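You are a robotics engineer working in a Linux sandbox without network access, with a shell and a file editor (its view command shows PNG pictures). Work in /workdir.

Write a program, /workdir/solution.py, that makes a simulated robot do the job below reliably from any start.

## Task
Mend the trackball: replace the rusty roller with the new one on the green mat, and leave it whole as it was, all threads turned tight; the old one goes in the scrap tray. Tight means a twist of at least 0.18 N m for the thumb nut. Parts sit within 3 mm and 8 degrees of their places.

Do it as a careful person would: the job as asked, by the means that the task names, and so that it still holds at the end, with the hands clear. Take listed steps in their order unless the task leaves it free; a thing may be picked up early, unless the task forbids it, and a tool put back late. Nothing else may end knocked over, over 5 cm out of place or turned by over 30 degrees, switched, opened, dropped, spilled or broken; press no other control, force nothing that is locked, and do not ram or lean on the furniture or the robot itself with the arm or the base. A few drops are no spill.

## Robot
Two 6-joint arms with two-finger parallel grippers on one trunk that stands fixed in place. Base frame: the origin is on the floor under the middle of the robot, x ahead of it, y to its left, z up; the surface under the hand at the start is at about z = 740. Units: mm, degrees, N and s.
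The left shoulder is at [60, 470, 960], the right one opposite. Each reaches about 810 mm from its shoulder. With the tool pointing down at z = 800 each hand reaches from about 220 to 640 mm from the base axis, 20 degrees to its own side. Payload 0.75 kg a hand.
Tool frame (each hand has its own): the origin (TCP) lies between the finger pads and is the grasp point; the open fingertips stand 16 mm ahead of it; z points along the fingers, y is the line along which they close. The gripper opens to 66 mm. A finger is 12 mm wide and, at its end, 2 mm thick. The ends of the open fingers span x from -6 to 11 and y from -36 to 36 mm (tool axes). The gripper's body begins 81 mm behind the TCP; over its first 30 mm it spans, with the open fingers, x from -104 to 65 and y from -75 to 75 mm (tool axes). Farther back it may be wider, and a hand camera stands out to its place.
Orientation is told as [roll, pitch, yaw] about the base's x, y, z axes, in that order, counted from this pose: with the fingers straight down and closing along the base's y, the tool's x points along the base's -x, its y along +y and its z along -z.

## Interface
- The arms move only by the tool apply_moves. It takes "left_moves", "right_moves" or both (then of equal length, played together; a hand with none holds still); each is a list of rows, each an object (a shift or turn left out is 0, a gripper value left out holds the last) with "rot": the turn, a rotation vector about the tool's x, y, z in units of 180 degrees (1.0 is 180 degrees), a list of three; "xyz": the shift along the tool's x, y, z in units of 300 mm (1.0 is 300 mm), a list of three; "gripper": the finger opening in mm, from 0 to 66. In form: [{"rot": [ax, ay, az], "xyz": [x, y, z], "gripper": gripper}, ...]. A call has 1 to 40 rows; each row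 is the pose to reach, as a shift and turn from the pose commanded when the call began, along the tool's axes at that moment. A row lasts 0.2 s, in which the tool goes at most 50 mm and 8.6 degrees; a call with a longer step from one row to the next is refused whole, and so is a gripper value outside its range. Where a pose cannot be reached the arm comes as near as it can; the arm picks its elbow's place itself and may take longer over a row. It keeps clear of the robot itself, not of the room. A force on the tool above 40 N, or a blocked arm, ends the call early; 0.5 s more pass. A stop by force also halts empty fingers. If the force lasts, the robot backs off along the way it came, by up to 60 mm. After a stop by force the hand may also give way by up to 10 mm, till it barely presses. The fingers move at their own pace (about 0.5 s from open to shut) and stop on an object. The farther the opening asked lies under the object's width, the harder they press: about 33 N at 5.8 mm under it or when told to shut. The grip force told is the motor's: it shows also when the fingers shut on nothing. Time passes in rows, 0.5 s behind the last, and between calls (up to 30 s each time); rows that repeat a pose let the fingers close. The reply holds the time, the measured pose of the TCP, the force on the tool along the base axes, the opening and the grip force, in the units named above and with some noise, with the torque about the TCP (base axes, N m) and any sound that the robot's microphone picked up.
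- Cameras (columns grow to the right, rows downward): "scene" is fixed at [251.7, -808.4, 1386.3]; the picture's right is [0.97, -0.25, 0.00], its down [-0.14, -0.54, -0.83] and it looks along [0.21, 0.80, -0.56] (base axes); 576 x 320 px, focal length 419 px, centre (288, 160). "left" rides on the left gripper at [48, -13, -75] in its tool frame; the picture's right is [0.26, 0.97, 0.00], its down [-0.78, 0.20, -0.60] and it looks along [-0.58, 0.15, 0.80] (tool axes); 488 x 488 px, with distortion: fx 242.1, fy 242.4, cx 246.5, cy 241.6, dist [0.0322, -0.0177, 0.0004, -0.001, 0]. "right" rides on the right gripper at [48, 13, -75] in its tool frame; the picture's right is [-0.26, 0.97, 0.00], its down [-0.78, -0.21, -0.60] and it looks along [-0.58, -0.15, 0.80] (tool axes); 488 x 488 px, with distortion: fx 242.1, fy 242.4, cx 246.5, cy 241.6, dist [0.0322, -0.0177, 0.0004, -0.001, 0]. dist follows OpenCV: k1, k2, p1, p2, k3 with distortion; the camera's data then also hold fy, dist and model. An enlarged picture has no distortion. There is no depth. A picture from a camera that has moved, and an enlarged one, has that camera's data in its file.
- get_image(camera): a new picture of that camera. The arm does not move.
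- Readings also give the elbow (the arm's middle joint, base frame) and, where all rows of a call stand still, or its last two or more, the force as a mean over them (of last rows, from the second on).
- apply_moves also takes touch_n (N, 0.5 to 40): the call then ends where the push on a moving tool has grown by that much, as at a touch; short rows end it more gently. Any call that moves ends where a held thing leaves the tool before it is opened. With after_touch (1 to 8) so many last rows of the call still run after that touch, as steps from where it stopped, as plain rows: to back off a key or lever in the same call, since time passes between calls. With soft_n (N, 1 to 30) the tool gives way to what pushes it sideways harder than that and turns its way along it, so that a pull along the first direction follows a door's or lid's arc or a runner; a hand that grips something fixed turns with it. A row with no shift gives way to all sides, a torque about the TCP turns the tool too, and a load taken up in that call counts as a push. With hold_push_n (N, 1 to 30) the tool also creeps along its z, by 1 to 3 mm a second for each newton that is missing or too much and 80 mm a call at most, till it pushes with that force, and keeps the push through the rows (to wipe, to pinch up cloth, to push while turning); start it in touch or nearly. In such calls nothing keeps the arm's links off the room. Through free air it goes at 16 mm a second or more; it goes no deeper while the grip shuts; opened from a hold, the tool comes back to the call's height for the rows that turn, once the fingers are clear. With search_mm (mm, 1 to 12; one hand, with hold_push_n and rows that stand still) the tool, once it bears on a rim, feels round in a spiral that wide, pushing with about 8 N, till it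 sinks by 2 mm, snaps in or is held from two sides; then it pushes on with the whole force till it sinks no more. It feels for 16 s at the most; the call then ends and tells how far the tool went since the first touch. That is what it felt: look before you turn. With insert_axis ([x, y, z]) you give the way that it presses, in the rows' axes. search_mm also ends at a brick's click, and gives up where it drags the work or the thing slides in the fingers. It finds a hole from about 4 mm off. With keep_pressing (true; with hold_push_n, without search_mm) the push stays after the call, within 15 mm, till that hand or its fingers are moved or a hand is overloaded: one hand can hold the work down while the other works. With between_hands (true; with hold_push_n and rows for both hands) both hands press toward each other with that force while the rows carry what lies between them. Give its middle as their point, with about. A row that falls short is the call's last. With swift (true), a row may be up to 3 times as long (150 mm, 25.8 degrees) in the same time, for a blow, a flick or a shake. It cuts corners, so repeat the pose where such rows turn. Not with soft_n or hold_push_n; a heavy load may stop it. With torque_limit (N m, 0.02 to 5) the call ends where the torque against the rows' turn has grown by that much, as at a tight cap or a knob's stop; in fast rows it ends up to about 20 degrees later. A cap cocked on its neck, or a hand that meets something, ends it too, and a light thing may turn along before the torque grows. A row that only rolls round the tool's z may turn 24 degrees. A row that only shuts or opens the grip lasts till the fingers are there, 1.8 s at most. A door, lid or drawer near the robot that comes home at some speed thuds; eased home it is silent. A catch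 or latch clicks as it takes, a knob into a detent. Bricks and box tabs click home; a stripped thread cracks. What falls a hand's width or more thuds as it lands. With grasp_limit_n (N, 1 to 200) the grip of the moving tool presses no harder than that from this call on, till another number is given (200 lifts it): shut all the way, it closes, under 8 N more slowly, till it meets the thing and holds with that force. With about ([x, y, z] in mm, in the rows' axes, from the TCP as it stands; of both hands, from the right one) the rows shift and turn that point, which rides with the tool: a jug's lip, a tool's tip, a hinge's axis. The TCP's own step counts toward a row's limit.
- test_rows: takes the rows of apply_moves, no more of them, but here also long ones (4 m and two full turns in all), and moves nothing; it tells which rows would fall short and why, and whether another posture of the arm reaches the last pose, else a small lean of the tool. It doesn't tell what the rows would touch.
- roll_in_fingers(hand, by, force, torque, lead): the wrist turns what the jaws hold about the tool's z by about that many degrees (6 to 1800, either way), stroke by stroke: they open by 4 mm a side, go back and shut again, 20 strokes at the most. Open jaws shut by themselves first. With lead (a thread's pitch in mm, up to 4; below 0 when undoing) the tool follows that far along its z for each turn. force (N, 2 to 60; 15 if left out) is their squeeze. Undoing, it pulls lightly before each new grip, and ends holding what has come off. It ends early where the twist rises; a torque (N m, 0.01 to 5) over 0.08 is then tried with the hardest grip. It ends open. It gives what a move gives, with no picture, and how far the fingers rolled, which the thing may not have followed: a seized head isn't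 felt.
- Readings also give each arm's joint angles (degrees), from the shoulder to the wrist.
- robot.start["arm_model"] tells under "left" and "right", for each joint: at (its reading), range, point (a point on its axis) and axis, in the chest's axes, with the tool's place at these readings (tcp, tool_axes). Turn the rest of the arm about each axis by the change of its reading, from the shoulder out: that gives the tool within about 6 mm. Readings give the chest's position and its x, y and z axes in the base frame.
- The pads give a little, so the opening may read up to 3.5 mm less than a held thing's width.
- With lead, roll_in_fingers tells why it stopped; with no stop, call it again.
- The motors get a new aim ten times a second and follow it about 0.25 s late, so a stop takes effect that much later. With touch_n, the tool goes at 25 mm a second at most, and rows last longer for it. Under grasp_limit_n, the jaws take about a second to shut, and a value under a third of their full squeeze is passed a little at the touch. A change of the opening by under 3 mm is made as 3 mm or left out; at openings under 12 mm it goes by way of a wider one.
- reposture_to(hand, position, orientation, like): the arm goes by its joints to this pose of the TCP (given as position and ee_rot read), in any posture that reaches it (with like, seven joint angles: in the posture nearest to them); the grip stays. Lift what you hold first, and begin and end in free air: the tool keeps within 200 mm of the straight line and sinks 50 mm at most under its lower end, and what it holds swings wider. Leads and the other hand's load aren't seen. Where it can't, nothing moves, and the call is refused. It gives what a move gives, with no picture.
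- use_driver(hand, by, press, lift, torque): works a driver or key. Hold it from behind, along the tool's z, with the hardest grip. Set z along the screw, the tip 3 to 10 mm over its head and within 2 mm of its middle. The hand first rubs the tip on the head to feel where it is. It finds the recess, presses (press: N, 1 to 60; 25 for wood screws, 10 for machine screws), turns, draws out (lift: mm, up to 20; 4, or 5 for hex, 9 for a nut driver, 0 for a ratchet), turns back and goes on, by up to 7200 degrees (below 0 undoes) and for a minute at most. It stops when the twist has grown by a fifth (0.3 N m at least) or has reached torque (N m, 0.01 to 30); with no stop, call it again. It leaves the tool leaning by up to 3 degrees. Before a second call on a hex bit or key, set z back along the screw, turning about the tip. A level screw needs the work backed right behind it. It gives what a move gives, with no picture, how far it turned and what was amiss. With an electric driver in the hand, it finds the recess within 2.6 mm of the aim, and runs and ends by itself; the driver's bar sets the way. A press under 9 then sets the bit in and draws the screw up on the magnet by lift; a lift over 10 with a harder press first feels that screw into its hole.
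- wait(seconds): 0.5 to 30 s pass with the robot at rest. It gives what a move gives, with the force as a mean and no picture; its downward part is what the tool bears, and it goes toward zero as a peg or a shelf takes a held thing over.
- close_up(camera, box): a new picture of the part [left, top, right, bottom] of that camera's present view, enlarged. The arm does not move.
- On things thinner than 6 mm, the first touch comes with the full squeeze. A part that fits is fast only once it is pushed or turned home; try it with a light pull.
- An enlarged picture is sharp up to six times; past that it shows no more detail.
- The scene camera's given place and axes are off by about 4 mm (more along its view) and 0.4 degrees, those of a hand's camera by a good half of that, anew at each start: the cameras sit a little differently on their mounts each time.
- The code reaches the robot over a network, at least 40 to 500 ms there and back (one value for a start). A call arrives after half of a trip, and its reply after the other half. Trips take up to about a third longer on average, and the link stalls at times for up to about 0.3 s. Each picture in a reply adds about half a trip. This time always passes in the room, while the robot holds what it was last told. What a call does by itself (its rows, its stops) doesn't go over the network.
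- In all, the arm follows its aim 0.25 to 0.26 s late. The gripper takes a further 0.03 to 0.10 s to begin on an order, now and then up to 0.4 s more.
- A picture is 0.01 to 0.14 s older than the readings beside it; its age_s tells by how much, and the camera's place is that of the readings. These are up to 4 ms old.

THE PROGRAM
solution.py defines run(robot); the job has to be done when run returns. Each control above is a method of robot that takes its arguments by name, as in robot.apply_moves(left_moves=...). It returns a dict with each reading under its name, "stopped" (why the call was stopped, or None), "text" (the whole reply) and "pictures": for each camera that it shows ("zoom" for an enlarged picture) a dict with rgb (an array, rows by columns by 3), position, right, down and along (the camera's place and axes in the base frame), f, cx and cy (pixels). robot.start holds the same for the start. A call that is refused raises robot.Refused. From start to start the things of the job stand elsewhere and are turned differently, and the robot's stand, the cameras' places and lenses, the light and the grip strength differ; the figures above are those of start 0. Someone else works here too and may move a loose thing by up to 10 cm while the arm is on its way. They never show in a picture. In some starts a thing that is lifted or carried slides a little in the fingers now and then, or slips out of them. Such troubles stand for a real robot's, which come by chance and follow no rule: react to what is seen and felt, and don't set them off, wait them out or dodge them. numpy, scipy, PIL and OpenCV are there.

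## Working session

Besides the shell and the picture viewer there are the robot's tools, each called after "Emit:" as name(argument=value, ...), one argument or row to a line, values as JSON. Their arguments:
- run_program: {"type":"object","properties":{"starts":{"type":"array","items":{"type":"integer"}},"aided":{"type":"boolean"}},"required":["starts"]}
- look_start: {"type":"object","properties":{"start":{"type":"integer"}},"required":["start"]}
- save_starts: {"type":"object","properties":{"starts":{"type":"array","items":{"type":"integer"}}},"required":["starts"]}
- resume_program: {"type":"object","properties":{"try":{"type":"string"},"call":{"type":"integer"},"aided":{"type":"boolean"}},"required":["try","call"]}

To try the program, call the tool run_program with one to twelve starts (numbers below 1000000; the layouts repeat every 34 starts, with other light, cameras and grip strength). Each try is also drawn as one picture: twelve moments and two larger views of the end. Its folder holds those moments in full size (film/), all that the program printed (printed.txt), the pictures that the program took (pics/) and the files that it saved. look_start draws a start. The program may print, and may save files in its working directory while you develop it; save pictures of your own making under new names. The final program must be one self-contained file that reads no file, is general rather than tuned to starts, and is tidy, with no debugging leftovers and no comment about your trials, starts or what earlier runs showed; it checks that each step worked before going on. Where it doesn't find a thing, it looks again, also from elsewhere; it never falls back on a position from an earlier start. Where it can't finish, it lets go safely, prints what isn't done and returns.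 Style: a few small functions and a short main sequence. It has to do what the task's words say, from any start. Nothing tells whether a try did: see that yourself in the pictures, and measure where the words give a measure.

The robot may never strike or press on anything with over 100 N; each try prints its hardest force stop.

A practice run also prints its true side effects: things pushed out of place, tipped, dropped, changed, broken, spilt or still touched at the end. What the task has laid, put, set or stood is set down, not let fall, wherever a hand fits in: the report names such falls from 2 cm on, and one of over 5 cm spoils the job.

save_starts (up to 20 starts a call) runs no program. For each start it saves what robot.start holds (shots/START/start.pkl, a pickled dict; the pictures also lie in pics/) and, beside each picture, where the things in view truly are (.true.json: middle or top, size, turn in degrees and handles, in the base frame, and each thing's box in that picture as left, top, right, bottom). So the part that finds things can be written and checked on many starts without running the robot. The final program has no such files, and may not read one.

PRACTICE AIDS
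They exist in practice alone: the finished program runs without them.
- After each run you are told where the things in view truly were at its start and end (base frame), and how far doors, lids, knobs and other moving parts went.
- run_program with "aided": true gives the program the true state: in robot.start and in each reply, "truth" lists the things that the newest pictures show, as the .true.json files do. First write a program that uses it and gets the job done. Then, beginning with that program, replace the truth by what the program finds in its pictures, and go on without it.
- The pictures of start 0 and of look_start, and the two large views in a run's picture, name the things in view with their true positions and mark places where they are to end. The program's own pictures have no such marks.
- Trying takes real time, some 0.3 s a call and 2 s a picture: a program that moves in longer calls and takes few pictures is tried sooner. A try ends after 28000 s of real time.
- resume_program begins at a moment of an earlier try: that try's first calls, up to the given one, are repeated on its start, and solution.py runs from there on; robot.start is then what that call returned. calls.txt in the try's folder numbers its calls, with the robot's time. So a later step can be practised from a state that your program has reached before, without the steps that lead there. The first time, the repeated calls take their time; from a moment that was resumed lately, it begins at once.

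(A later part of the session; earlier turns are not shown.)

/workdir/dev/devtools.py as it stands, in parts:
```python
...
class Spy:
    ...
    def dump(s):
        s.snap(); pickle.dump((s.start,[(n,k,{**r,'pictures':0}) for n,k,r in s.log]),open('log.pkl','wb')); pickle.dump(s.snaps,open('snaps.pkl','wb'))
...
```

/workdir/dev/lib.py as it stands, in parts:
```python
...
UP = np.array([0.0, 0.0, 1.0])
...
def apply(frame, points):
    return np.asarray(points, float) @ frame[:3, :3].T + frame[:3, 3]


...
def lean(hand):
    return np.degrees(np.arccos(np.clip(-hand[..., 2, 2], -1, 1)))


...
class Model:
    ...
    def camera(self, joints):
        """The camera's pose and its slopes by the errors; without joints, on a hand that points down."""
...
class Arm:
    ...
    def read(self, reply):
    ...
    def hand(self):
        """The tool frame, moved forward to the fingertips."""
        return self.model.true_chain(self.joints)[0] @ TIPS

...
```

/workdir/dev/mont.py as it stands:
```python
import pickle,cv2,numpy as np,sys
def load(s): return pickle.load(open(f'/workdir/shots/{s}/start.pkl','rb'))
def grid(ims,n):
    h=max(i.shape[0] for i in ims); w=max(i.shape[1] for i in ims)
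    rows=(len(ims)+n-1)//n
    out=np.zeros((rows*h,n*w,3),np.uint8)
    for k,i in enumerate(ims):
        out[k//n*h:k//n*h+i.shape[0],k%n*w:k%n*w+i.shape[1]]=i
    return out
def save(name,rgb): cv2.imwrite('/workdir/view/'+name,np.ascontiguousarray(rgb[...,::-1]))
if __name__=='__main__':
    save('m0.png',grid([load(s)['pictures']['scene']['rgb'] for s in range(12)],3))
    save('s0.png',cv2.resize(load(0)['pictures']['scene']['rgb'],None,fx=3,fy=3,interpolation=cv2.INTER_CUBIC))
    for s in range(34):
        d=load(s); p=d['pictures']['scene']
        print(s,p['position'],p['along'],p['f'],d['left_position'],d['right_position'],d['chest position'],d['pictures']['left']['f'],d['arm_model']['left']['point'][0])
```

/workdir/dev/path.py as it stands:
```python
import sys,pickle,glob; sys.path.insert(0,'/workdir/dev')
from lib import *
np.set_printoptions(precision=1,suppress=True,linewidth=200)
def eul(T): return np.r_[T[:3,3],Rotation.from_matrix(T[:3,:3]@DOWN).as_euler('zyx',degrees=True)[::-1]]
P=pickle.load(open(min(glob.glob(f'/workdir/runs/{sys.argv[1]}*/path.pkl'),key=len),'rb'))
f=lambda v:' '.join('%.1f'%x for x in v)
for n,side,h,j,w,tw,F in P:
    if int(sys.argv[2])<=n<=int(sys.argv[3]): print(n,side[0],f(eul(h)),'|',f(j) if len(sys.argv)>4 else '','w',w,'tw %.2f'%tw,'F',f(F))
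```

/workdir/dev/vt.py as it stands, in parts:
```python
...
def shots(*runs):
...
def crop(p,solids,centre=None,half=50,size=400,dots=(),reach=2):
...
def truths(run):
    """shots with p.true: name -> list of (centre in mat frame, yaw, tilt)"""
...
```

```bash
cd /workdir; awk '/^bring .* new roller/{f=1} f' runs/031_start14/notes.txt | head -48 | cut -c1-150; echo; awk '/^bring .* new roller/{f=1} f' runs/031_start26/notes.txt | head -60 | cut -c1-150
```

```text
bring 434 new roller r
  see 438 case  [32.2 -1.5 -0.1  1.1] true [32.  -2.  30.5] -89.0 0
  see 441 new roller  [ -42.3 -259.8    0.    -8. ] true [ -43.  -260.     7.5] 171.0 10
  -> right cost 37.4 save 34.4 [-0.8 -0.2  4.8 -8.  24.   0. ]
  -> right cost 1.8 save 0.0 [ 0.  0.  4. -0.  0.  0.]
surround 443 new roller r
  see 446 new roller  [ -42.1 -259.9    0.   -10. ] true [ -43.  -260.     7.5] 171.0 10
take 452 new roller r
  width 10.8 grasp [-0.3  0.   4.5  0.1 -0.1 -0. ]
set_down 459 r
  -> right cost 37.2 save 34.6 [-0.8 -0.2  4.8 -8.  24.   0. ]
surround 473 new roller r
  see 477 new roller  [ -91.4 -239.1    0.    45. ] true [ -91.  -239.     6.5] -135.0 11
take 488 new roller r
  width 10.8 grasp [-1.1 -0.3  4.7 -8.  23.8 -0.2]
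set_down 494 r
  hold 497 False [-1.1 -0.3  4.7 -8.  23.8 -0.2] at [18.6 19.2 69.7] true [18.  19.  76.5] 31.0 12
  see 497 case  [32.3 -1.7  0.6  1. ] true [32.  -2.  30.5] -89.0 0
  hold 499 True [-1.5 -0.3  4.7 -8.  23.8 -0.2] at [18.  18.3 30.4] true [18.  19.  36.5] 31.0 11
  see 499 case  [32.  -1.9  0.7  1.1] true [32.  -2.  30.5] -89.0 0
  settle 509 +17 (1.0,) [ 1.3  1.1  2.4  0.5 -0.5  0.1]
  see 541 case  [32.3 -1.4  0.   1. ] true [32.  -1.  30.5] -89.0 0
  see 541 new roller  [  20.7   22.6   16.4 -148.9] true [21.  22.  26.5] 29.0 17
  see 545 case  [32.1 -1.1  0.1  1. ] true [32.  -1.  30.5] -89.0 0
  see 545 new roller  [ 23.2  44.2  16.4 -78.9] true [21.  22.  26.5] 29.0 17
  PINPOINT 545 new roller 16.350694496188137 -> [22.9 42.9  8.1]
TROUBLE 545 the new roller is not in its place
free_hand 545 l
bring 552 new roller l
  see 554 case  [32.1 -1.2  0.   1. ] true [32.  -1.  30.5] -89.0 0
  see 556 new roller  [  22.1   19.7    8.1 -156.9] true [21.  22.  26.5] 29.0 17
  see 559 case  [32.3 -1.   0.   1. ] true [32.  -1.  30.5] -89.0 0
  see 559 new roller  NOT FOUND true [21.  22.  26.5] 29.0 17
  see 563 case  [32.2 -1.3  0.1  1. ] true [32.  -1.  30.5] -89.0 0
  see 563 new roller  [  19.1   18.     8.1 -156.9] true [21.  22.  26.5] 29.0 17
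  -> left cost 3.0 save 0.2 [ -0.   -0.2   3.   -4.    0.  180. ]
surround 563 new roller l
  see 567 new roller  NOT FOUND true [21.  22.  26.5] 29.0 17
TROUBLE 567 the new roller is not as it was
free_hand 567 l
bring 573 new roller l
  see 576 case  [32.1 -1.3  0.   1. ] true [32.  -1.  30.5] -89.0 0
  see 578 new roller  [ -1.1  29.8   8.1 127.1] true [21.  22.  26.5] 29.0 17
  -> left cost 12.8 save 4.4 [  0.2   0.1   5.4   4.  -12.  180. ]
surround 578 new roller l
  see 581 new roller  NOT FOUND true [21.  22.  26.5] 29.0 17
TROUBLE 581 the new roller is not as it was
free_hand 581 l

bring 611 new roller r
  see 615 case  [34.3 -2.9  0.1  4.8] true [34.  -3.  30.5] -85.0 0
  see 618 new roller  [-161.9 -214.7   -6.5   44. ] true [-162.  -215.     0.5] -137.0 153
  -> left cost 27.0 save 25.5 [ -0.3  -0.2   5.4 -12.   15.   -0. ]
  -> right cost 11.4 save 11.3 [ 0.4  0.2  4.3  4.  -9.   0. ]
surround 622 new roller r
  see 625 new roller  NOT FOUND true [-150.  -150.     0.5] -63.0 139
TROUBLE 625 the new roller is not as it was
free_hand 625 r
bring 632 new roller r
  see 636 case  [34.4 -3.   0.   4.9] true [34.  -3.  30.5] -85.0 0
  see 639 new roller  NOT FOUND true [-150.  -150.     0.5] -63.0 139
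  see 641 new roller  NOT FOUND true [-150.  -150.     0.5] -63.0 139
  see 645 new roller  [-151.4 -150.7   -6.5  118. ] true [-150.  -150.     0.5] -63.0 139
  see 648 new roller  [-150.  -150.    -6.5  116. ] true [-150.  -150.     0.5] -63.0 139
  see 652 new roller  [-150.9 -150.5   -6.5  118. ] true [-150.  -150.     0.5] -63.0 139
  -> left cost 6.2 save 1.1 [ -0.4   0.    2.9  -0.    6.  180. ]
surround 654 new roller l
  see 657 new roller  [-150.6 -150.5   -6.5  118. ] true [-150.  -150.     0.5] -63.0 139
take 663 new roller l
  width 10.7 grasp [ -1.7   0.    3.8   0.    6.1 179.8]
set_down 671 l
  hold 674 True [ -3.6   0.    3.8   0.    6.1 179.8] at [14.6 17.4 71.8] true [17.  19.  76.5] 35.0 141
  see 674 case  [34.1 -3.2 -0.1  4.8] true [34.  -3.  30.5] -85.0 0
  hold 676 True [ -3.5   0.    3.8   0.    6.1 179.8] at [17.2 16.8 34.6] true [20.  18.  39.5] 35.0 141
  see 676 case  [33.8 -2.8 -0.2  4.8] true [34.  -3.  30.5] -85.0 0
  settle 681 +16 (1.0,) [ 1.1  0.6  0.3 -0.7 -0.5  0.1]
  see 709 case  [34.5 -3.1  0.   4.9] true [34.  -3.  30.5] -85.0 0
  see 709 new roller  [  22.9   18.8   15.5 -149.2] true [23.  21.  23.5] 35.0 139
  see 713 case  [34.4 -2.9  0.1  4.9] true [34.  -3.  30.5] -85.0 0
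  see 713 new roller  [ 19.9  41.   15.5 -77.2] true [23.  21.  23.5] 35.0 139
  PINPOINT 713 new roller 15.506951903460052 -> [19.6 39.8  8.1]
TROUBLE 713 the new roller is not in its place
free_hand 713 l
bring 721 new roller l
  see 723 case  [34.5 -3.1 -0.1  4.9] true [34.  -3.  30.5] -85.0 0
  see 725 new roller  [  23.7   19.1    8.1 -151.2] true [23.  21.  23.5] 35.0 139
  see 728 case  [34.5 -3.1  0.   4.9] true [34.  -3.  30.5] -85.0 0
  see 728 new roller  NOT FOUND true [23.  21.  23.5] 35.0 139
  see 732 case  [34.4 -3.2  0.1  4.9] true [34.  -3.  30.5] -85.0 0
  see 732 new roller  [ 22.3  40.3   8.1 -75.2] true [23.  21.  23.5] 35.0 139
  -> left cost 17.1 save 2.4 [ -0.2   0.    5.3  -0.    9.  180. ]
surround 732 new roller l
  see 736 new roller  [  21.3   21.9    8.1 -137.2] true [23.  21.  23.5] 35.0 138
TROUBLE 736 the new roller is not as it was
free_hand 736 l
bring 742 new roller l
  see 745 case  [34.5 -3.1  0.   4.9] true [34.  -3.  30.5] -85.0 0
  see 747 new roller  [  23.8   20.5    8.1 -151.2] true [23.  21.  23.5] 35.0 138
  see 750 case  [34.5 -3.   0.1  4.9] true [34.  -3.  30.5] -85.0 0
  see 750 new roller  [  24.3   21.6    8.1 -149.2] true [23.  21.  23.5] 35.0 138
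  see 754 case  [34.4 -2.9  0.1  4.9] true [34.  -3.  30.5] -85.0 0
  see 754 new roller  NOT FOUND true [23.  21.  23.5] 35.0 138
  -> left cost 5.6 save 0.9 [ -0.   -0.2   3.   -4.    0.  180. ]
surround 754 new roller l
  see 758 new roller  NOT FOUND true [23.  21.  23.5] 35.0 138
TROUBLE 758 the new roller is not as it was
free_hand 758 l
bring 765 new roller l
  see 768 case  [34.4 -3.2  0.   4.9] true [34.  -3.  30.5] -85.0 0
```

```bash
cd /workdir; cat > dev/c.py <<'EOF'
from vt import *
# c.py x,y,z half_mm size run:n ...
c=np.array(eval(sys.argv[1]),float); half=float(sys.argv[2]); size=int(sys.argv[3]); ims=[]; C={}
for a in sys.argv[4:]:
    if ':' in a: run,a=a.split(':'); S=C.get(run) or shots(run); C[run]=S
    p=S[int(a)]; ims.append(crop(p,[],c,half*242/norm(p.camera[:3,3]-c),size))
save('a.png',tile(ims,max(1,1600//size)))
EOF
cd dev; python3 c.py 22,20,25 42 400 031_start14:499 541 545 556 559 563 567 578 031_start26:674 676 709 713 728 750 758 736; python3 path.py 031_start14 499 530
```

```text
500 r 18.4 20.4 31.9 18.9 -16.0 -148.0 |  w 10.8 tw -0.00 F -9.4 -16.5 -1.2
501 r 18.9 22.8 32.3 19.4 -16.1 -148.1 |  w 10.8 tw -0.03 F -10.2 -16.4 -0.3
502 r 18.1 21.7 28.8 19.3 -16.0 -148.0 |  w 10.8 tw -0.07 F 2.6 3.9 -2.2
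503 r 19.1 21.2 32.3 19.2 -16.2 -147.9 |  w 10.8 tw -0.06 F 1.0 1.4 -2.9
504 r 21.0 23.8 38.3 19.8 -16.6 -147.8 |  w 10.8 tw -0.04 F 9.1 15.7 -0.1
505 r 19.3 19.8 30.7 18.8 -16.2 -148.3 |  w 10.8 tw 0.05 F -8.7 -13.4 -2.6
506 r 19.4 20.2 30.3 18.9 -16.3 -148.2 |  w 10.8 tw -0.04 F -8.2 -13.8 -2.4
507 r 19.0 22.3 31.6 19.6 -16.1 -147.9 |  w 10.8 tw 0.00 F -7.2 -8.7 -2.9
508 r 19.7 22.2 32.9 19.5 -16.2 -147.8 |  w 10.8 tw -0.11 F 0.3 0.9 -1.5
509 r 20.0 21.5 33.2 19.3 -16.3 -148.2 |  w 10.8 tw -0.04 F -10.5 -14.7 -2.8
510 r 20.3 22.0 33.7 19.4 -16.4 -148.1 |  w 10.8 tw -0.03 F 5.8 8.5 -0.6
511 r 20.0 21.0 28.2 19.3 -16.4 -148.0 |  w 10.8 tw 0.03 F 1.4 3.0 -1.9
512 r 20.7 22.3 28.5 19.5 -16.5 -148.0 |  w 10.8 tw -0.03 F 8.6 12.7 0.3
513 r 19.9 21.6 28.3 19.3 -16.3 -148.1 |  w 10.8 tw -0.05 F -11.1 -21.0 0.7
514 r 20.1 22.7 25.6 19.8 -16.4 -147.6 |  w 10.8 tw 0.02 F 9.3 14.6 1.3
515 r 20.1 22.8 25.6 19.8 -16.3 -147.9 |  w 10.8 tw 0.02 F 9.5 16.7 3.9
516 r 19.9 21.9 25.6 19.5 -16.4 -148.1 |  w 10.8 tw -0.02 F 5.3 8.6 3.5
517 r 19.7 22.0 25.3 19.5 -16.4 -148.1 |  w 10.8 tw -0.06 F -0.3 0.5 4.9
518 r 20.3 22.2 24.2 19.6 -16.6 -147.9 |  w 10.8 tw -0.00 F 1.0 0.9 4.0
519 r 20.7 22.6 23.4 19.8 -16.6 -147.8 |  w 10.8 tw 0.09 F 6.7 11.9 7.3
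520 r 20.6 22.4 23.6 19.9 -16.5 -147.8 |  w 10.8 tw 0.04 F -7.8 -12.8 3.3
521 r 20.2 22.2 23.6 19.9 -16.4 -147.9 |  w 10.8 tw 0.03 F -6.9 -10.8 3.6
522 r 19.8 21.9 23.5 19.8 -16.4 -147.9 |  w 10.8 tw 0.06 F -7.2 -12.7 3.5
523 r 19.8 22.0 23.6 19.8 -16.4 -147.8 |  w 10.8 tw 0.02 F -9.1 -13.3 3.0
524 r 19.8 22.0 23.7 19.6 -16.4 -148.2 |  w 10.8 tw 0.01 F -4.1 -8.5 4.1
525 r 20.3 22.4 23.8 19.5 -16.4 -148.1 |  w 10.8 tw 0.04 F -16.0 -25.3 3.6
526 r 20.9 22.7 23.5 19.9 -16.7 -147.7 |  w 10.8 tw 0.01 F 7.1 9.3 4.8
527 r 20.8 22.8 23.6 19.9 -16.6 -147.8 |  w 23.8 tw 0.07 F 5.0 9.0 -0.3
528 r 18.8 20.5 20.8 19.4 -16.3 -148.0 |  w 23.8 tw 0.00 F 0.1 -0.9 -1.6
529 r 19.8 23.4 25.2 20.1 -16.5 -147.9 |  w 23.8 tw 0.00 F -3.0 -4.7 -1.3
530 r 20.1 23.5 28.4 19.9 -16.5 -147.9 |  w 23.8 tw -0.06 F -7.7 -13.0 -1.1
```

View /workdir/view/a.png

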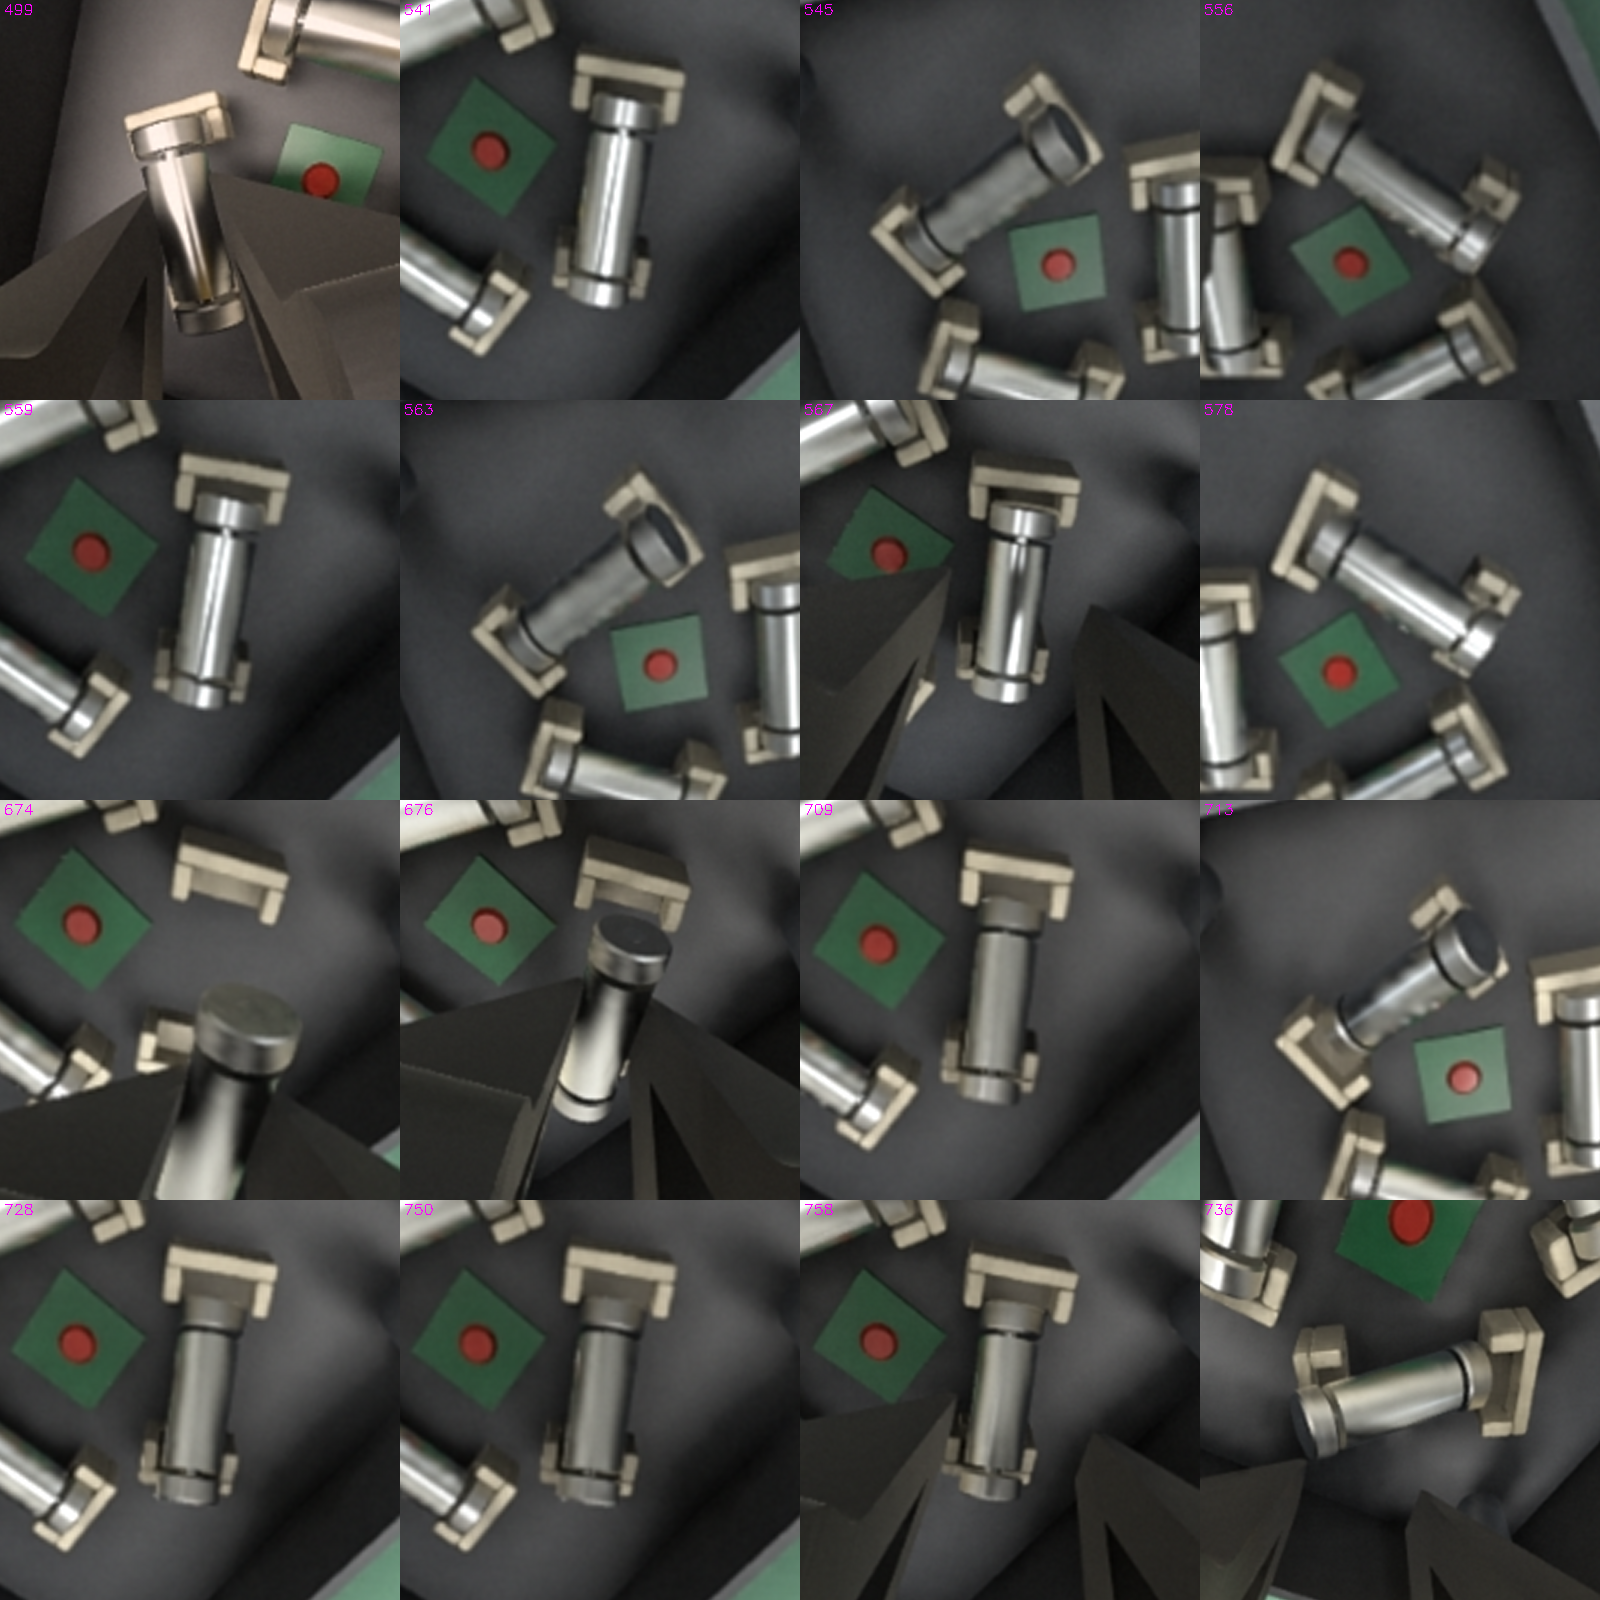

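```bash
cd /workdir; cat > dev/t50.py <<'EOF'
from vt import *
import re
CASES=[]
for d in sorted(glob.glob('/workdir/runs/031_*')+glob.glob('/workdir/runs/026_*')+glob.glob('/workdir/runs/023_*')):
    run=d.split('/')[-1]; t=open(d+'/notes.txt').read(); ns=[int(n) for n in re.findall(r'hold (\d+)',t)]
    Z=pickle.load(open(d+'/snaps.pkl','rb')); S=None
    for n in ns:
        z0,z1=Z[n-1][0],Z[n][0]
        if z0['held'] is None or z0['things'][z0['held']]['name']!='new roller': continue
        S=S or truths(run); p=S[n]
        a,b=p.hand@inv(z0['rest']['grasp']),p.hand@inv(z1['rest']['grasp'])
        if norm(a[:2,3]-(30,0))>50: continue
        c=min((e[0] for e in p.true['roller']),key=lambda c:norm(c-a[:3,3]))
        print(run,n,p.side[0],'lean %2.0f'%lean(p.hand),'true-before',apply(inv(a),c)-UP*6.5,'true-after x %.1f'%apply(inv(b),c)[0])
        CASES.append((run,p,a,b,c))
pickle.dump(CASES,open('/tmp/holds.pkl','wb'))
EOF
cd dev; python3 t50.py
```

```text
023_start0 456 l lean 19 true-before [-1.02  0.86  0.84] true-after x -2.6
023_start0 458 l lean 19 true-before [-2.87  1.09  1.16] true-after x -2.9
023_start1 425 r lean  3 true-before [-0.25 -0.18  0.98] true-after x -1.3
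023_start1 427 r lean  3 true-before [-0.56  0.21  0.23] true-after x -0.3
023_start1 496 r lean  3 true-before [0.16 1.21 0.7 ] true-after x -0.9
023_start1 498 r lean  3 true-before [-0.77  1.14  0.73] true-after x -0.7
023_start1 596 r lean  4 true-before [-1.04  2.93  4.16] true-after x -2.9
023_start1 598 r lean  4 true-before [-2.74  2.1   4.41] true-after x -3.9
023_start13 445 l lean  3 true-before [-0.85  0.2   0.2 ] true-after x -0.5
023_start13 447 l lean  3 true-before [ 0.28  0.49 -0.22] true-after x -0.3
023_start2 383 r lean  3 true-before [0.22 5.32 0.1 ] true-after x 0.2
023_start2 385 r lean  3 true-before [0.64 5.5  0.14] true-after x 0.6
023_start2 445 r lean  4 true-before [-1.91  1.86  0.63] true-after x -1.9
023_start2 447 r lean  4 true-before [-1.88  1.75  0.77] true-after x -1.9
023_start3 455 l lean  3 true-before [0.64 0.42 0.19] true-after x 0.5
023_start3 457 l lean  3 true-before [-0.32  0.31  0.45] true-after x -0.3
023_start30 376 l lean  9 true-before [-0.09 -0.38  0.62] true-after x -0.4
023_start30 378 l lean  9 true-before [-0.39  0.56  0.14] true-after x 0.4
026_start2 465 r lean  9 true-before [ 0.32 -0.22 -0.27] true-after x 0.2
026_start2 467 r lean  8 true-before [-0.41  0.3   0.02] true-after x -0.4
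026_start23 450 l lean 14 true-before [-1.31  0.44  1.7 ] true-after x -0.3
026_start23 452 l lean 13 true-before [-0.08  1.35  0.98] true-after x 0.1
031_start11 472 r lean  6 true-before [-0.76  0.18  0.31] true-after x -0.8
031_start11 474 r lean  6 true-before [-0.24 -0.42  0.44] true-after x -0.4
031_start12 469 l lean  3 true-before [ 0.31 -0.86 -0.49] true-after x -0.7
031_start12 471 l lean  3 true-before [-1.05 -0.25 -0.02] true-after x -1.0
031_start14 497 r lean 25 true-before [ 0.61 -0.12  0.28] true-after x 0.6
031_start14 499 r lean 24 true-before [ 0.13 -0.53 -0.35] true-after x -0.3
031_start15 552 l lean  0 true-before [-1.25 -0.71  0.64] true-after x -1.6
031_start15 554 l lean  0 true-before [-1.43 -0.7   0.89] true-after x -1.4
031_start16 428 l lean  3 true-before [-0.58 -0.65  0.45] true-after x -0.5
031_start16 430 l lean  3 true-before [-0.58  0.54  0.14] true-after x -1.0
031_start17 520 l lean  9 true-before [-0.9   0.56  1.31] true-after x -1.4
031_start17 522 l lean  9 true-before [-1.42  0.45  0.73] true-after x -1.1
031_start26 674 l lean  6 true-before [-0.84  0.03 -1.79] true-after x -2.8
031_start26 676 l lean  6 true-before [-3.09  0.61 -1.56] true-after x -3.0
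031_start29 449 l lean 12 true-before [-0.19 -0.04 -0.62] true-after x 0.4
031_start29 451 l lean 12 true-before [0.54 0.06 0.11] true-after x 0.4
031_start30 491 l lean  4 true-before [-0.21  0.01  1.51] true-after x -0.6
031_start30 493 l lean  4 true-before [-0.77  0.43  1.09] true-after x -0.6
031_start5 589 l lean  3 true-before [0.4  0.01 0.6 ] true-after x -0.8
031_start5 591 l lean  3 true-before [-1.05  0.23  0.74] true-after x -1.1
031_start7 536 l lean  3 true-before [-0.13  0.42  0.57] true-after x 0.2
031_start7 538 l lean  3 true-before [0.1  0.29 0.17] true-after x 0.1
031_start8 463 l lean  9 true-before [-0.28  0.21  1.33] true-after x -1.8
031_start8 465 l lean  9 true-before [-1.87  0.05  1.47] true-after x -1.9
```

```bash
cd /workdir; wc -l src/*; cat dev/build.sh; cat src/10_geom* src/20_shapes* src/25_kinds*
```

```text
  104 src/10_geom.py
   99 src/20_shapes.py
   99 src/25_kinds.py
  125 src/30_picture.py
  275 src/40_arm.py
   83 src/50_find.py
  212 src/60_bench.py
  181 src/70_handle.py
  109 src/80_nuts.py
   66 src/90_main.py
 1353 total
#!/bin/bash
# build.sh [extra files...] -> solution.py ; also dev/lib.py
cd /workdir; cat src/[0-9]*.py > dev/lib.py; cat dev/lib.py "$@" > solution.py; python3 -c "import ast;ast.parse(open('solution.py').read())"
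"""Mend the trackball: open it, swap the rusty roller for the new one and close it again.

Lengths are in mm and angles in degrees. Poses are 4 x 4 matrices in the mat frame, whose origin
is the middle of the mat's top, with x away from the robot and z up. Each arm calibrates itself
from the outlines of the mat and of its own fingers in the pictures of its hand camera.
"""
from collections import namedtuple
from contextlib import suppress
from itertools import product

import cv2
import numpy as np
from numpy.linalg import inv, norm
from scipy.ndimage import gaussian_filter1d
from scipy.spatial.transform import Rotation


class Trouble(Exception):
    """A step did not work."""


class Lost(Trouble):
    """A thing is nowhere to be seen, so that another try is of no use."""


# ---------------------------------------------------------------- poses

DOWN = np.diag([-1.0, 1.0, -1.0])
UP = np.array([0.0, 0.0, 1.0])


def rot(vector):
    return cv2.Rodrigues(np.radians(np.asarray(vector, float)))[0]


def rotvec(matrix):
    return Rotation.from_matrix(matrix).as_rotvec(degrees=True)


def pose(place=(0, 0, 0), axes=np.eye(3)):
    matrix = np.eye(4)
    matrix[:3, :3], matrix[:3, 3] = axes, place
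    return matrix


def flat(x, y, z=0.0, yaw=0.0):
    return pose((x, y, z), rot(UP * yaw))


def downward(place, yaw):
    """The pose of a hand that points down."""
    return pose(place, rot(UP * yaw) @ DOWN)


def apply(frame, points):
    return np.asarray(points, float) @ frame[:3, :3].T + frame[:3, 3]


def nudge(frame, step):
    """Shift a pose by step[:3] and turn it about its own origin by step[3:]."""
    return pose(frame[:3, 3] + step[:3], rot(step[3:]) @ frame[:3, :3])


def gap(goal, frame):
    """The step that nudges frame onto goal."""
    return np.r_[goal[:3, 3] - frame[:3, 3], rotvec(goal[:3, :3] @ frame[:3, :3].T)]


def lifted(frame, height):
    return pose(UP * height) @ frame


def turned(frame, step):
    """A pose turned all the way round its own z, step by step."""
    return np.array([frame @ flat(0, 0, 0, yaw) for yaw in range(0, 360, step)])


def apart(one, other):
    return norm(one[:2, 3] - other[:2, 3])


def lean(hand):
    return np.degrees(np.arccos(np.clip(-hand[..., 2, 2], -1, 1)))


def heading(vector):
    return np.degrees(np.arctan2(vector[1], vector[0]))


def wrap(angle, period=360):
    return (angle + period / 2) % period - period / 2


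def twists(axes, pivots, point):
    """Steps of a pose at point for one degree about each axis, as columns."""
    return np.vstack([np.radians(np.cross(axes, point - pivots)).T, np.transpose(axes)])


def free_twists(frame, point):
    """Steps of a pose at point for a shift along and a turn about each axis of frame."""
    shifts = np.vstack([frame[:3, :3], np.zeros((3, 3))])
    return np.hstack([shifts, twists(frame[:3, :3].T, frame[:3, 3], point)])


# ---------------------------------------------------------------- colours

def green(c):
    return (c[..., 1] > 1.2 * c[..., 0] + 4) & (c[..., 1] > 45) & (c[..., 1] > 0.9 * c[..., 2])


def grey(c):
    return (c.min(-1) > 0.62 * c.max(-1)) & (c[..., 0] > 45) & ~green(c)


def pale(c):
    return grey(c) & (c[..., 0] > 85)


def dark(c):
    return (c.max(-1) < 125) & ~green(c)


def black(c):
    return c.max(-1) < 70


def gold(c):
    return (c[..., 2] < 0.68 * c[..., 1]) & (c[..., 1] > 0.6 * c[..., 0]) & (c[..., 0] >= c[..., 1]) & ~black(c)


def red(c):
    return (c[..., 0] > 1.7 * c[..., 1]) & (c[..., 2] > 0.7 * c[..., 1]) & ~black(c)


def brown(c):
    return (c[..., 0] > 1.4 * c[..., 1] + 4) & (c[..., 0] < 200) & (c[..., 1] - c[..., 2] > 0.16 * (c[..., 0] - c[..., 2]))


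def anything(c):
    return c[..., 0] >= 0


def other_than(test):
    return lambda c: test(c) < 0.5


def dip(c):
    """How much darker, from 0 to 1, the middle third of the spots is than the other two thirds."""
    one, middle, two = np.split(c.mean(-1) + 5, 3, -1)
    return np.tanh(12 * np.maximum(0.98 - middle / np.minimum(one, two), 0))


def gap_in_gold(c):
    return dip(np.abs(c[..., :1] - c[..., 2:]))


# ---------------------------------------------------------------- shapes

# A convex solid, with tests for the colours just inside and outside its outline.
Solid = namedtuple("Solid", "corners spacing inside outside")


def lathe(profile, x=0.0, y=0.0, count=72):
    """Corners of an upright round solid with the given (radius, height) profile."""
    angle = (np.arange(count) + 0.5) * 2 * np.pi / count
    return np.vstack([np.c_[x + r * np.cos(angle), y + r * np.sin(angle), np.full(count, z)] for r, z in profile])


def slab(half_x, half_y, profile):
    """Corners of a box whose upright edges are rounded with the given profile."""
    corners = lathe(profile)
    corners[:, :2] += np.sign(corners[:, :2]) * ([half_x, half_y] - corners[:, 0].max())
    return corners


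def circle(radius, height, count=12):
    return lathe([(radius, height)], count=count)


def oblong(half_x, half_y, height):
    """Spots along the sides of a level rectangle."""
    shares = [(a, b) for a in (-1, 1) for b in (-0.75, -0.25, 0.25, 0.75)]
    return np.array([(a * half_x, b * half_y, height) for a, b in shares + [share[::-1] for share in shares]])


def arcs(radius, stations, span, count):
    """Spots across the top of a roller that lies along x."""
    angles = np.radians(np.linspace(-span, span, count))
    return np.array([(x, radius * np.sin(a), 6.5 + radius * np.cos(a)) for x in stations for a in angles])


def grid(middle, half, cell, height=0.0):
    """Points of a level raster, rows along x and columns along y."""
    x, y = np.meshgrid(*(middle[i] + np.arange(-half[i], half[i] + cell / 2, cell) for i in (0, 1)), indexing="ij")
    return np.stack([x, y, np.full(x.shape, height)], -1)


def box_distance(points, half):
    """How far points lie outside a box about the origin; below zero inside it."""
    beyond = np.abs(points[..., :len(half)]) - half
    return norm(np.maximum(beyond, 0), axis=-1) + np.minimum(beyond.max(-1), 0)


# ---------------------------------------------------------------- what the things are like

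TABLE_HEIGHT = 740.0
MAT_HALF, MAT_THICKNESS = (135, 290), 6.5
MAT = [Solid(slab(*MAT_HALF, [(0.1, -MAT_THICKNESS), (0.1, 0)]), 6, green, pale)]
TIP, FINGER_LENGTH = 16.3, 97
FINGER_END = np.array([(-1.88, 32.94, TIP), (8.18, 32.94, TIP), (8.18, 35.04, TIP),
                       (-13.6, 36.06, -17.4), (15.12, 48.73, -17.4)])
FINGERS = [Solid(FINGER_END * (-1, side, -1), 1, black, lambda c: c.max(-1) > 80) for side in (1, -1)]


def finger_spots(opening):
    """Spots on the edges of each finger, in the frame of the fingertips."""
    spots = np.array([(x + x_slope * up, opening / 2 + y + y_slope * up, -up) for up in range(0, FINGER_LENGTH, 6)
                      for x, x_slope in ((-2, -0.35), (3, 0), (8.2, 0.21)) for y, y_slope in ((0, 0.06), (2.1, 0.41))])
    return np.array([spots, spots * (1, -1, 1)])


PALM = np.array([(x, y, -FINGER_LENGTH) for x in (-104, -20, 65) for y in (-75, 0, 75)])
LEAFLET_FOOT, LEAFLET_SLOPE = 205, 0.7
RIM, PLATE, THREAD = 47, 3.5, 6
STUDS = [(-48, 48), (48, -48)]
SLOT = flat(26.3, 0, 15.7, 90)

# A thing's origin is the middle of its underside. It is found by its marks, which are colour tests at spots,
# tried in steps of cell mm and turn degrees; least is the rating that counts as found. It looks the same
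# after a turn by period. The edges of its solids give its exact pose.
Looks = namedtuple("Looks", "marks cell turn period least solids")
# The fingers aim at a height on its axis, with their tips at one of the lows. They may be turned round it
# in steps of turn, lean by up to sway towards either finger, and by up to pitch across that.
Grip = namedtuple("Grip", "height lows opening width turn sway pitch", defaults=(0, 30))
# Blocks are rounded boxes (middle, half size, rounding) for the hand to avoid. A deck (half size, height)
# is a face that other things may lie on. Let go in its tipped pose, it topples towards upright.
Kind = namedtuple("Kind", "looks radius blocks grip deck tipped", defaults=(None, None, None))

CASE = Kind(
    Looks([(dark, oblong(60, 60, RIM)), (dark, oblong(52, 52, 5)), (other_than(dark), oblong(70, 70, RIM))],
          3, 5, 90, 0.5,
          [Solid(slab(65, 65, [(12, 2), (12, RIM)]), 3, other_than(green), green),
           Solid(slab(62, 62, [(9, RIM)]), 4, dark, other_than(green)),
           Solid(slab(9.75, 9.75, [(0.1, 11.8)]), 1.5, green, dark)]),
    87,
    [((63.5 * x, 63.5 * y, 23.5), (65 - 63.5 * abs(x), 65 - 63.5 * abs(y), 23.5), 0)
     for x, y in ((1, 0), (-1, 0), (0, 1), (0, -1))]
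    + [((*stud, 0), (0, 0, top - radius), radius) for stud in STUDS for radius, top in ((6, RIM), (3, 61.5))],
    deck=((62, 62), 8))
COVER = Kind(
    Looks([(dark, circle(24.5, 12.5, 4)), (dip, lathe([(42, PLATE), (24.5, 12.5), (48, PLATE)], count=12)),
           (pale, oblong(60, 60, PLATE)), (other_than(pale), oblong(71, 71, PLATE))], 3, 5, 90, 0.35,
          [Solid(slab(65, 65, [(12, 1.4), (12, 2.7), (11.2, PLATE)]), 3, pale, lambda c: green(c) | (c.max(-1) < 110)),
           Solid(lathe([(28.6, PLATE), (28.6, 11.7)]), 2, dark, pale)]),
    87, [((0, 0, PLATE / 2), (65, 65, PLATE / 2), 0), ((0, 0, 0), (17, 17, 0), 12.5)],
    Grip(8, [5], 66, 56, 15), ((65, 65), PLATE))
NUT = Kind(
    Looks([(gold, circle(9, 14, 8)), (gap_in_gold, lathe([(6, 14), (1.5, 14), (-6, 14)], count=6)),
           (other_than(gold), circle(21, 9))], 1.5, 360, 360, 0.5,
          [Solid(lathe([(12.2, 14)]), 1, gold, anything), Solid(lathe([(3.2, 14)]), 0.5, anything, gold)]),
    13, [((0, 0, 7), (6, 6, 1), 6)], Grip(9, [3.5], 38, 24.3, 10))
NUT_OVERTURNED = Kind(
    NUT.looks._replace(solids=[Solid(lathe([(12.2, 10)]), 1, gold, anything), NUT.looks.solids[1]]),
    13, NUT.blocks, Grip(5, [1.5], 38, 24.3, 15, 0, 48),
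    tipped=pose(UP * 13.5, rot((0, 80, 0))) @ pose(UP * -5))
NUT_ON_EDGE = Kind(
    Looks([(gold, oblong(2.5, 6, 23)), (other_than(gold), oblong(14, 20, 12))], 1.5, 15, 360, 0.6,
          [Solid(lathe(profile) @ rot((0, -90, 0)) + UP * 12.2, 1, other_than(green), other_than(gold))
           for profile in ([(12.2, -5), (12.2, 5)], [(6.8, 5), (6.8, 9)])]),
    13, [((0, 0, 12.2), (0, 0, 0), 12.2)], Grip(12.2, [5], 38, 24.3, 180, 0, 48),
    tipped=pose(UP * 11.5, rot((0, 68, 0))) @ pose(UP * -12.2))
BALL = Kind(
    Looks([(gold, circle(20, 25.4)), (other_than(gold), circle(33, 25.4))], 3, 360, 360, 0.55,
          [Solid(lathe([(25.4 * np.sin(a), 25.4 + 25.4 * np.cos(a)) for a in np.linspace(0.1, 3, 24)], count=48),
                 2, gold, other_than(gold))]),
    25.4, [((0, 0, 25.4), (0, 0, 0), 25.4)], Grip(25.4, [18], 66, 49.5, 15))
RING = Kind(
    Looks([(dark, circle(16.5, 9)), (green, circle(3, 4.5, 4)), (green, circle(28, 4.5))], 1.5, 360, 360, 0.65,
          [Solid(lathe([(18.9, 0), (18.9, 9)]), 2, dark, green)]),
    19, [((0, 0, 0), (10, 10, 0), 9)])
CRADLE = Kind(
    Looks([(dark, lathe([(3, 8)], x, count=2)) for x in (-18, 18)]
          + [(green, lathe([(3, 8)], 0, y, 2)) for y in (-16, 16)] + [(green, oblong(33, 21, 8))], 3, 15, 180, 0.6,
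          [Solid(slab(4.2, 10, [(0.1, 0), (0.1, 14.5)]) + (x, 0, 0), 1.5, dark, green) for x in (-18, 18)]),
    25, [((x, 0, 7.5), (4.2, 10, 7.5), 0) for x in (-18, 18)])
TRAY = Kind(
    Looks([(red, circle(30, 12, 8)), (red, oblong(50, 37, 22)), (other_than(red), oblong(63, 50, 22))],
          3, 6, 180, 0.6, []),
    68,
    [((53.5 * x, 41 * y, 11), (55 - 53.5 * abs(x), 42.5 - 41 * abs(y), 11), 0)
     for x, y in ((1, 0), (-1, 0), (0, 1), (0, -1))],
    deck=((52, 39.5), 4.5))
BANDS = [(dip, arcs(6.3, (x - 2.6, x, x + 2.6), *spread)) for spread in ((20, 2), (70, 9)) for x in (-13.8, 13.8)]
BAND_ENDS = [(other_than(dip), arcs(14, (x - 2.6, x, x + 2.6), 70, 2)) for x in (-13.8, 13.8)]
COLLARS = [(dip, arcs(6.3, (1.09 * x, x, 1.15 * x), 45, 9)) for x in (-14, 14)]
STEEL_ROLLER = Kind(
    Looks(BANDS + [(grey, arcs(3, (x,), 40, 2)) for x in (0, -9, 9)] + BAND_ENDS, 1, 10, 180, 0.2, []),
    20, [((0, 0, 6.5), (14, 0, 0), 6.5)], Grip(6.5, [2, 4], 24, 11, 180, 20))
RUSTY_ROLLER = STEEL_ROLLER._replace(
    looks=Looks([(brown, arcs(3, (x,), 40, 2)) for x in (0, -9, 9)] + BANDS[2:], 1, 10, 180, 0.2, []))
```

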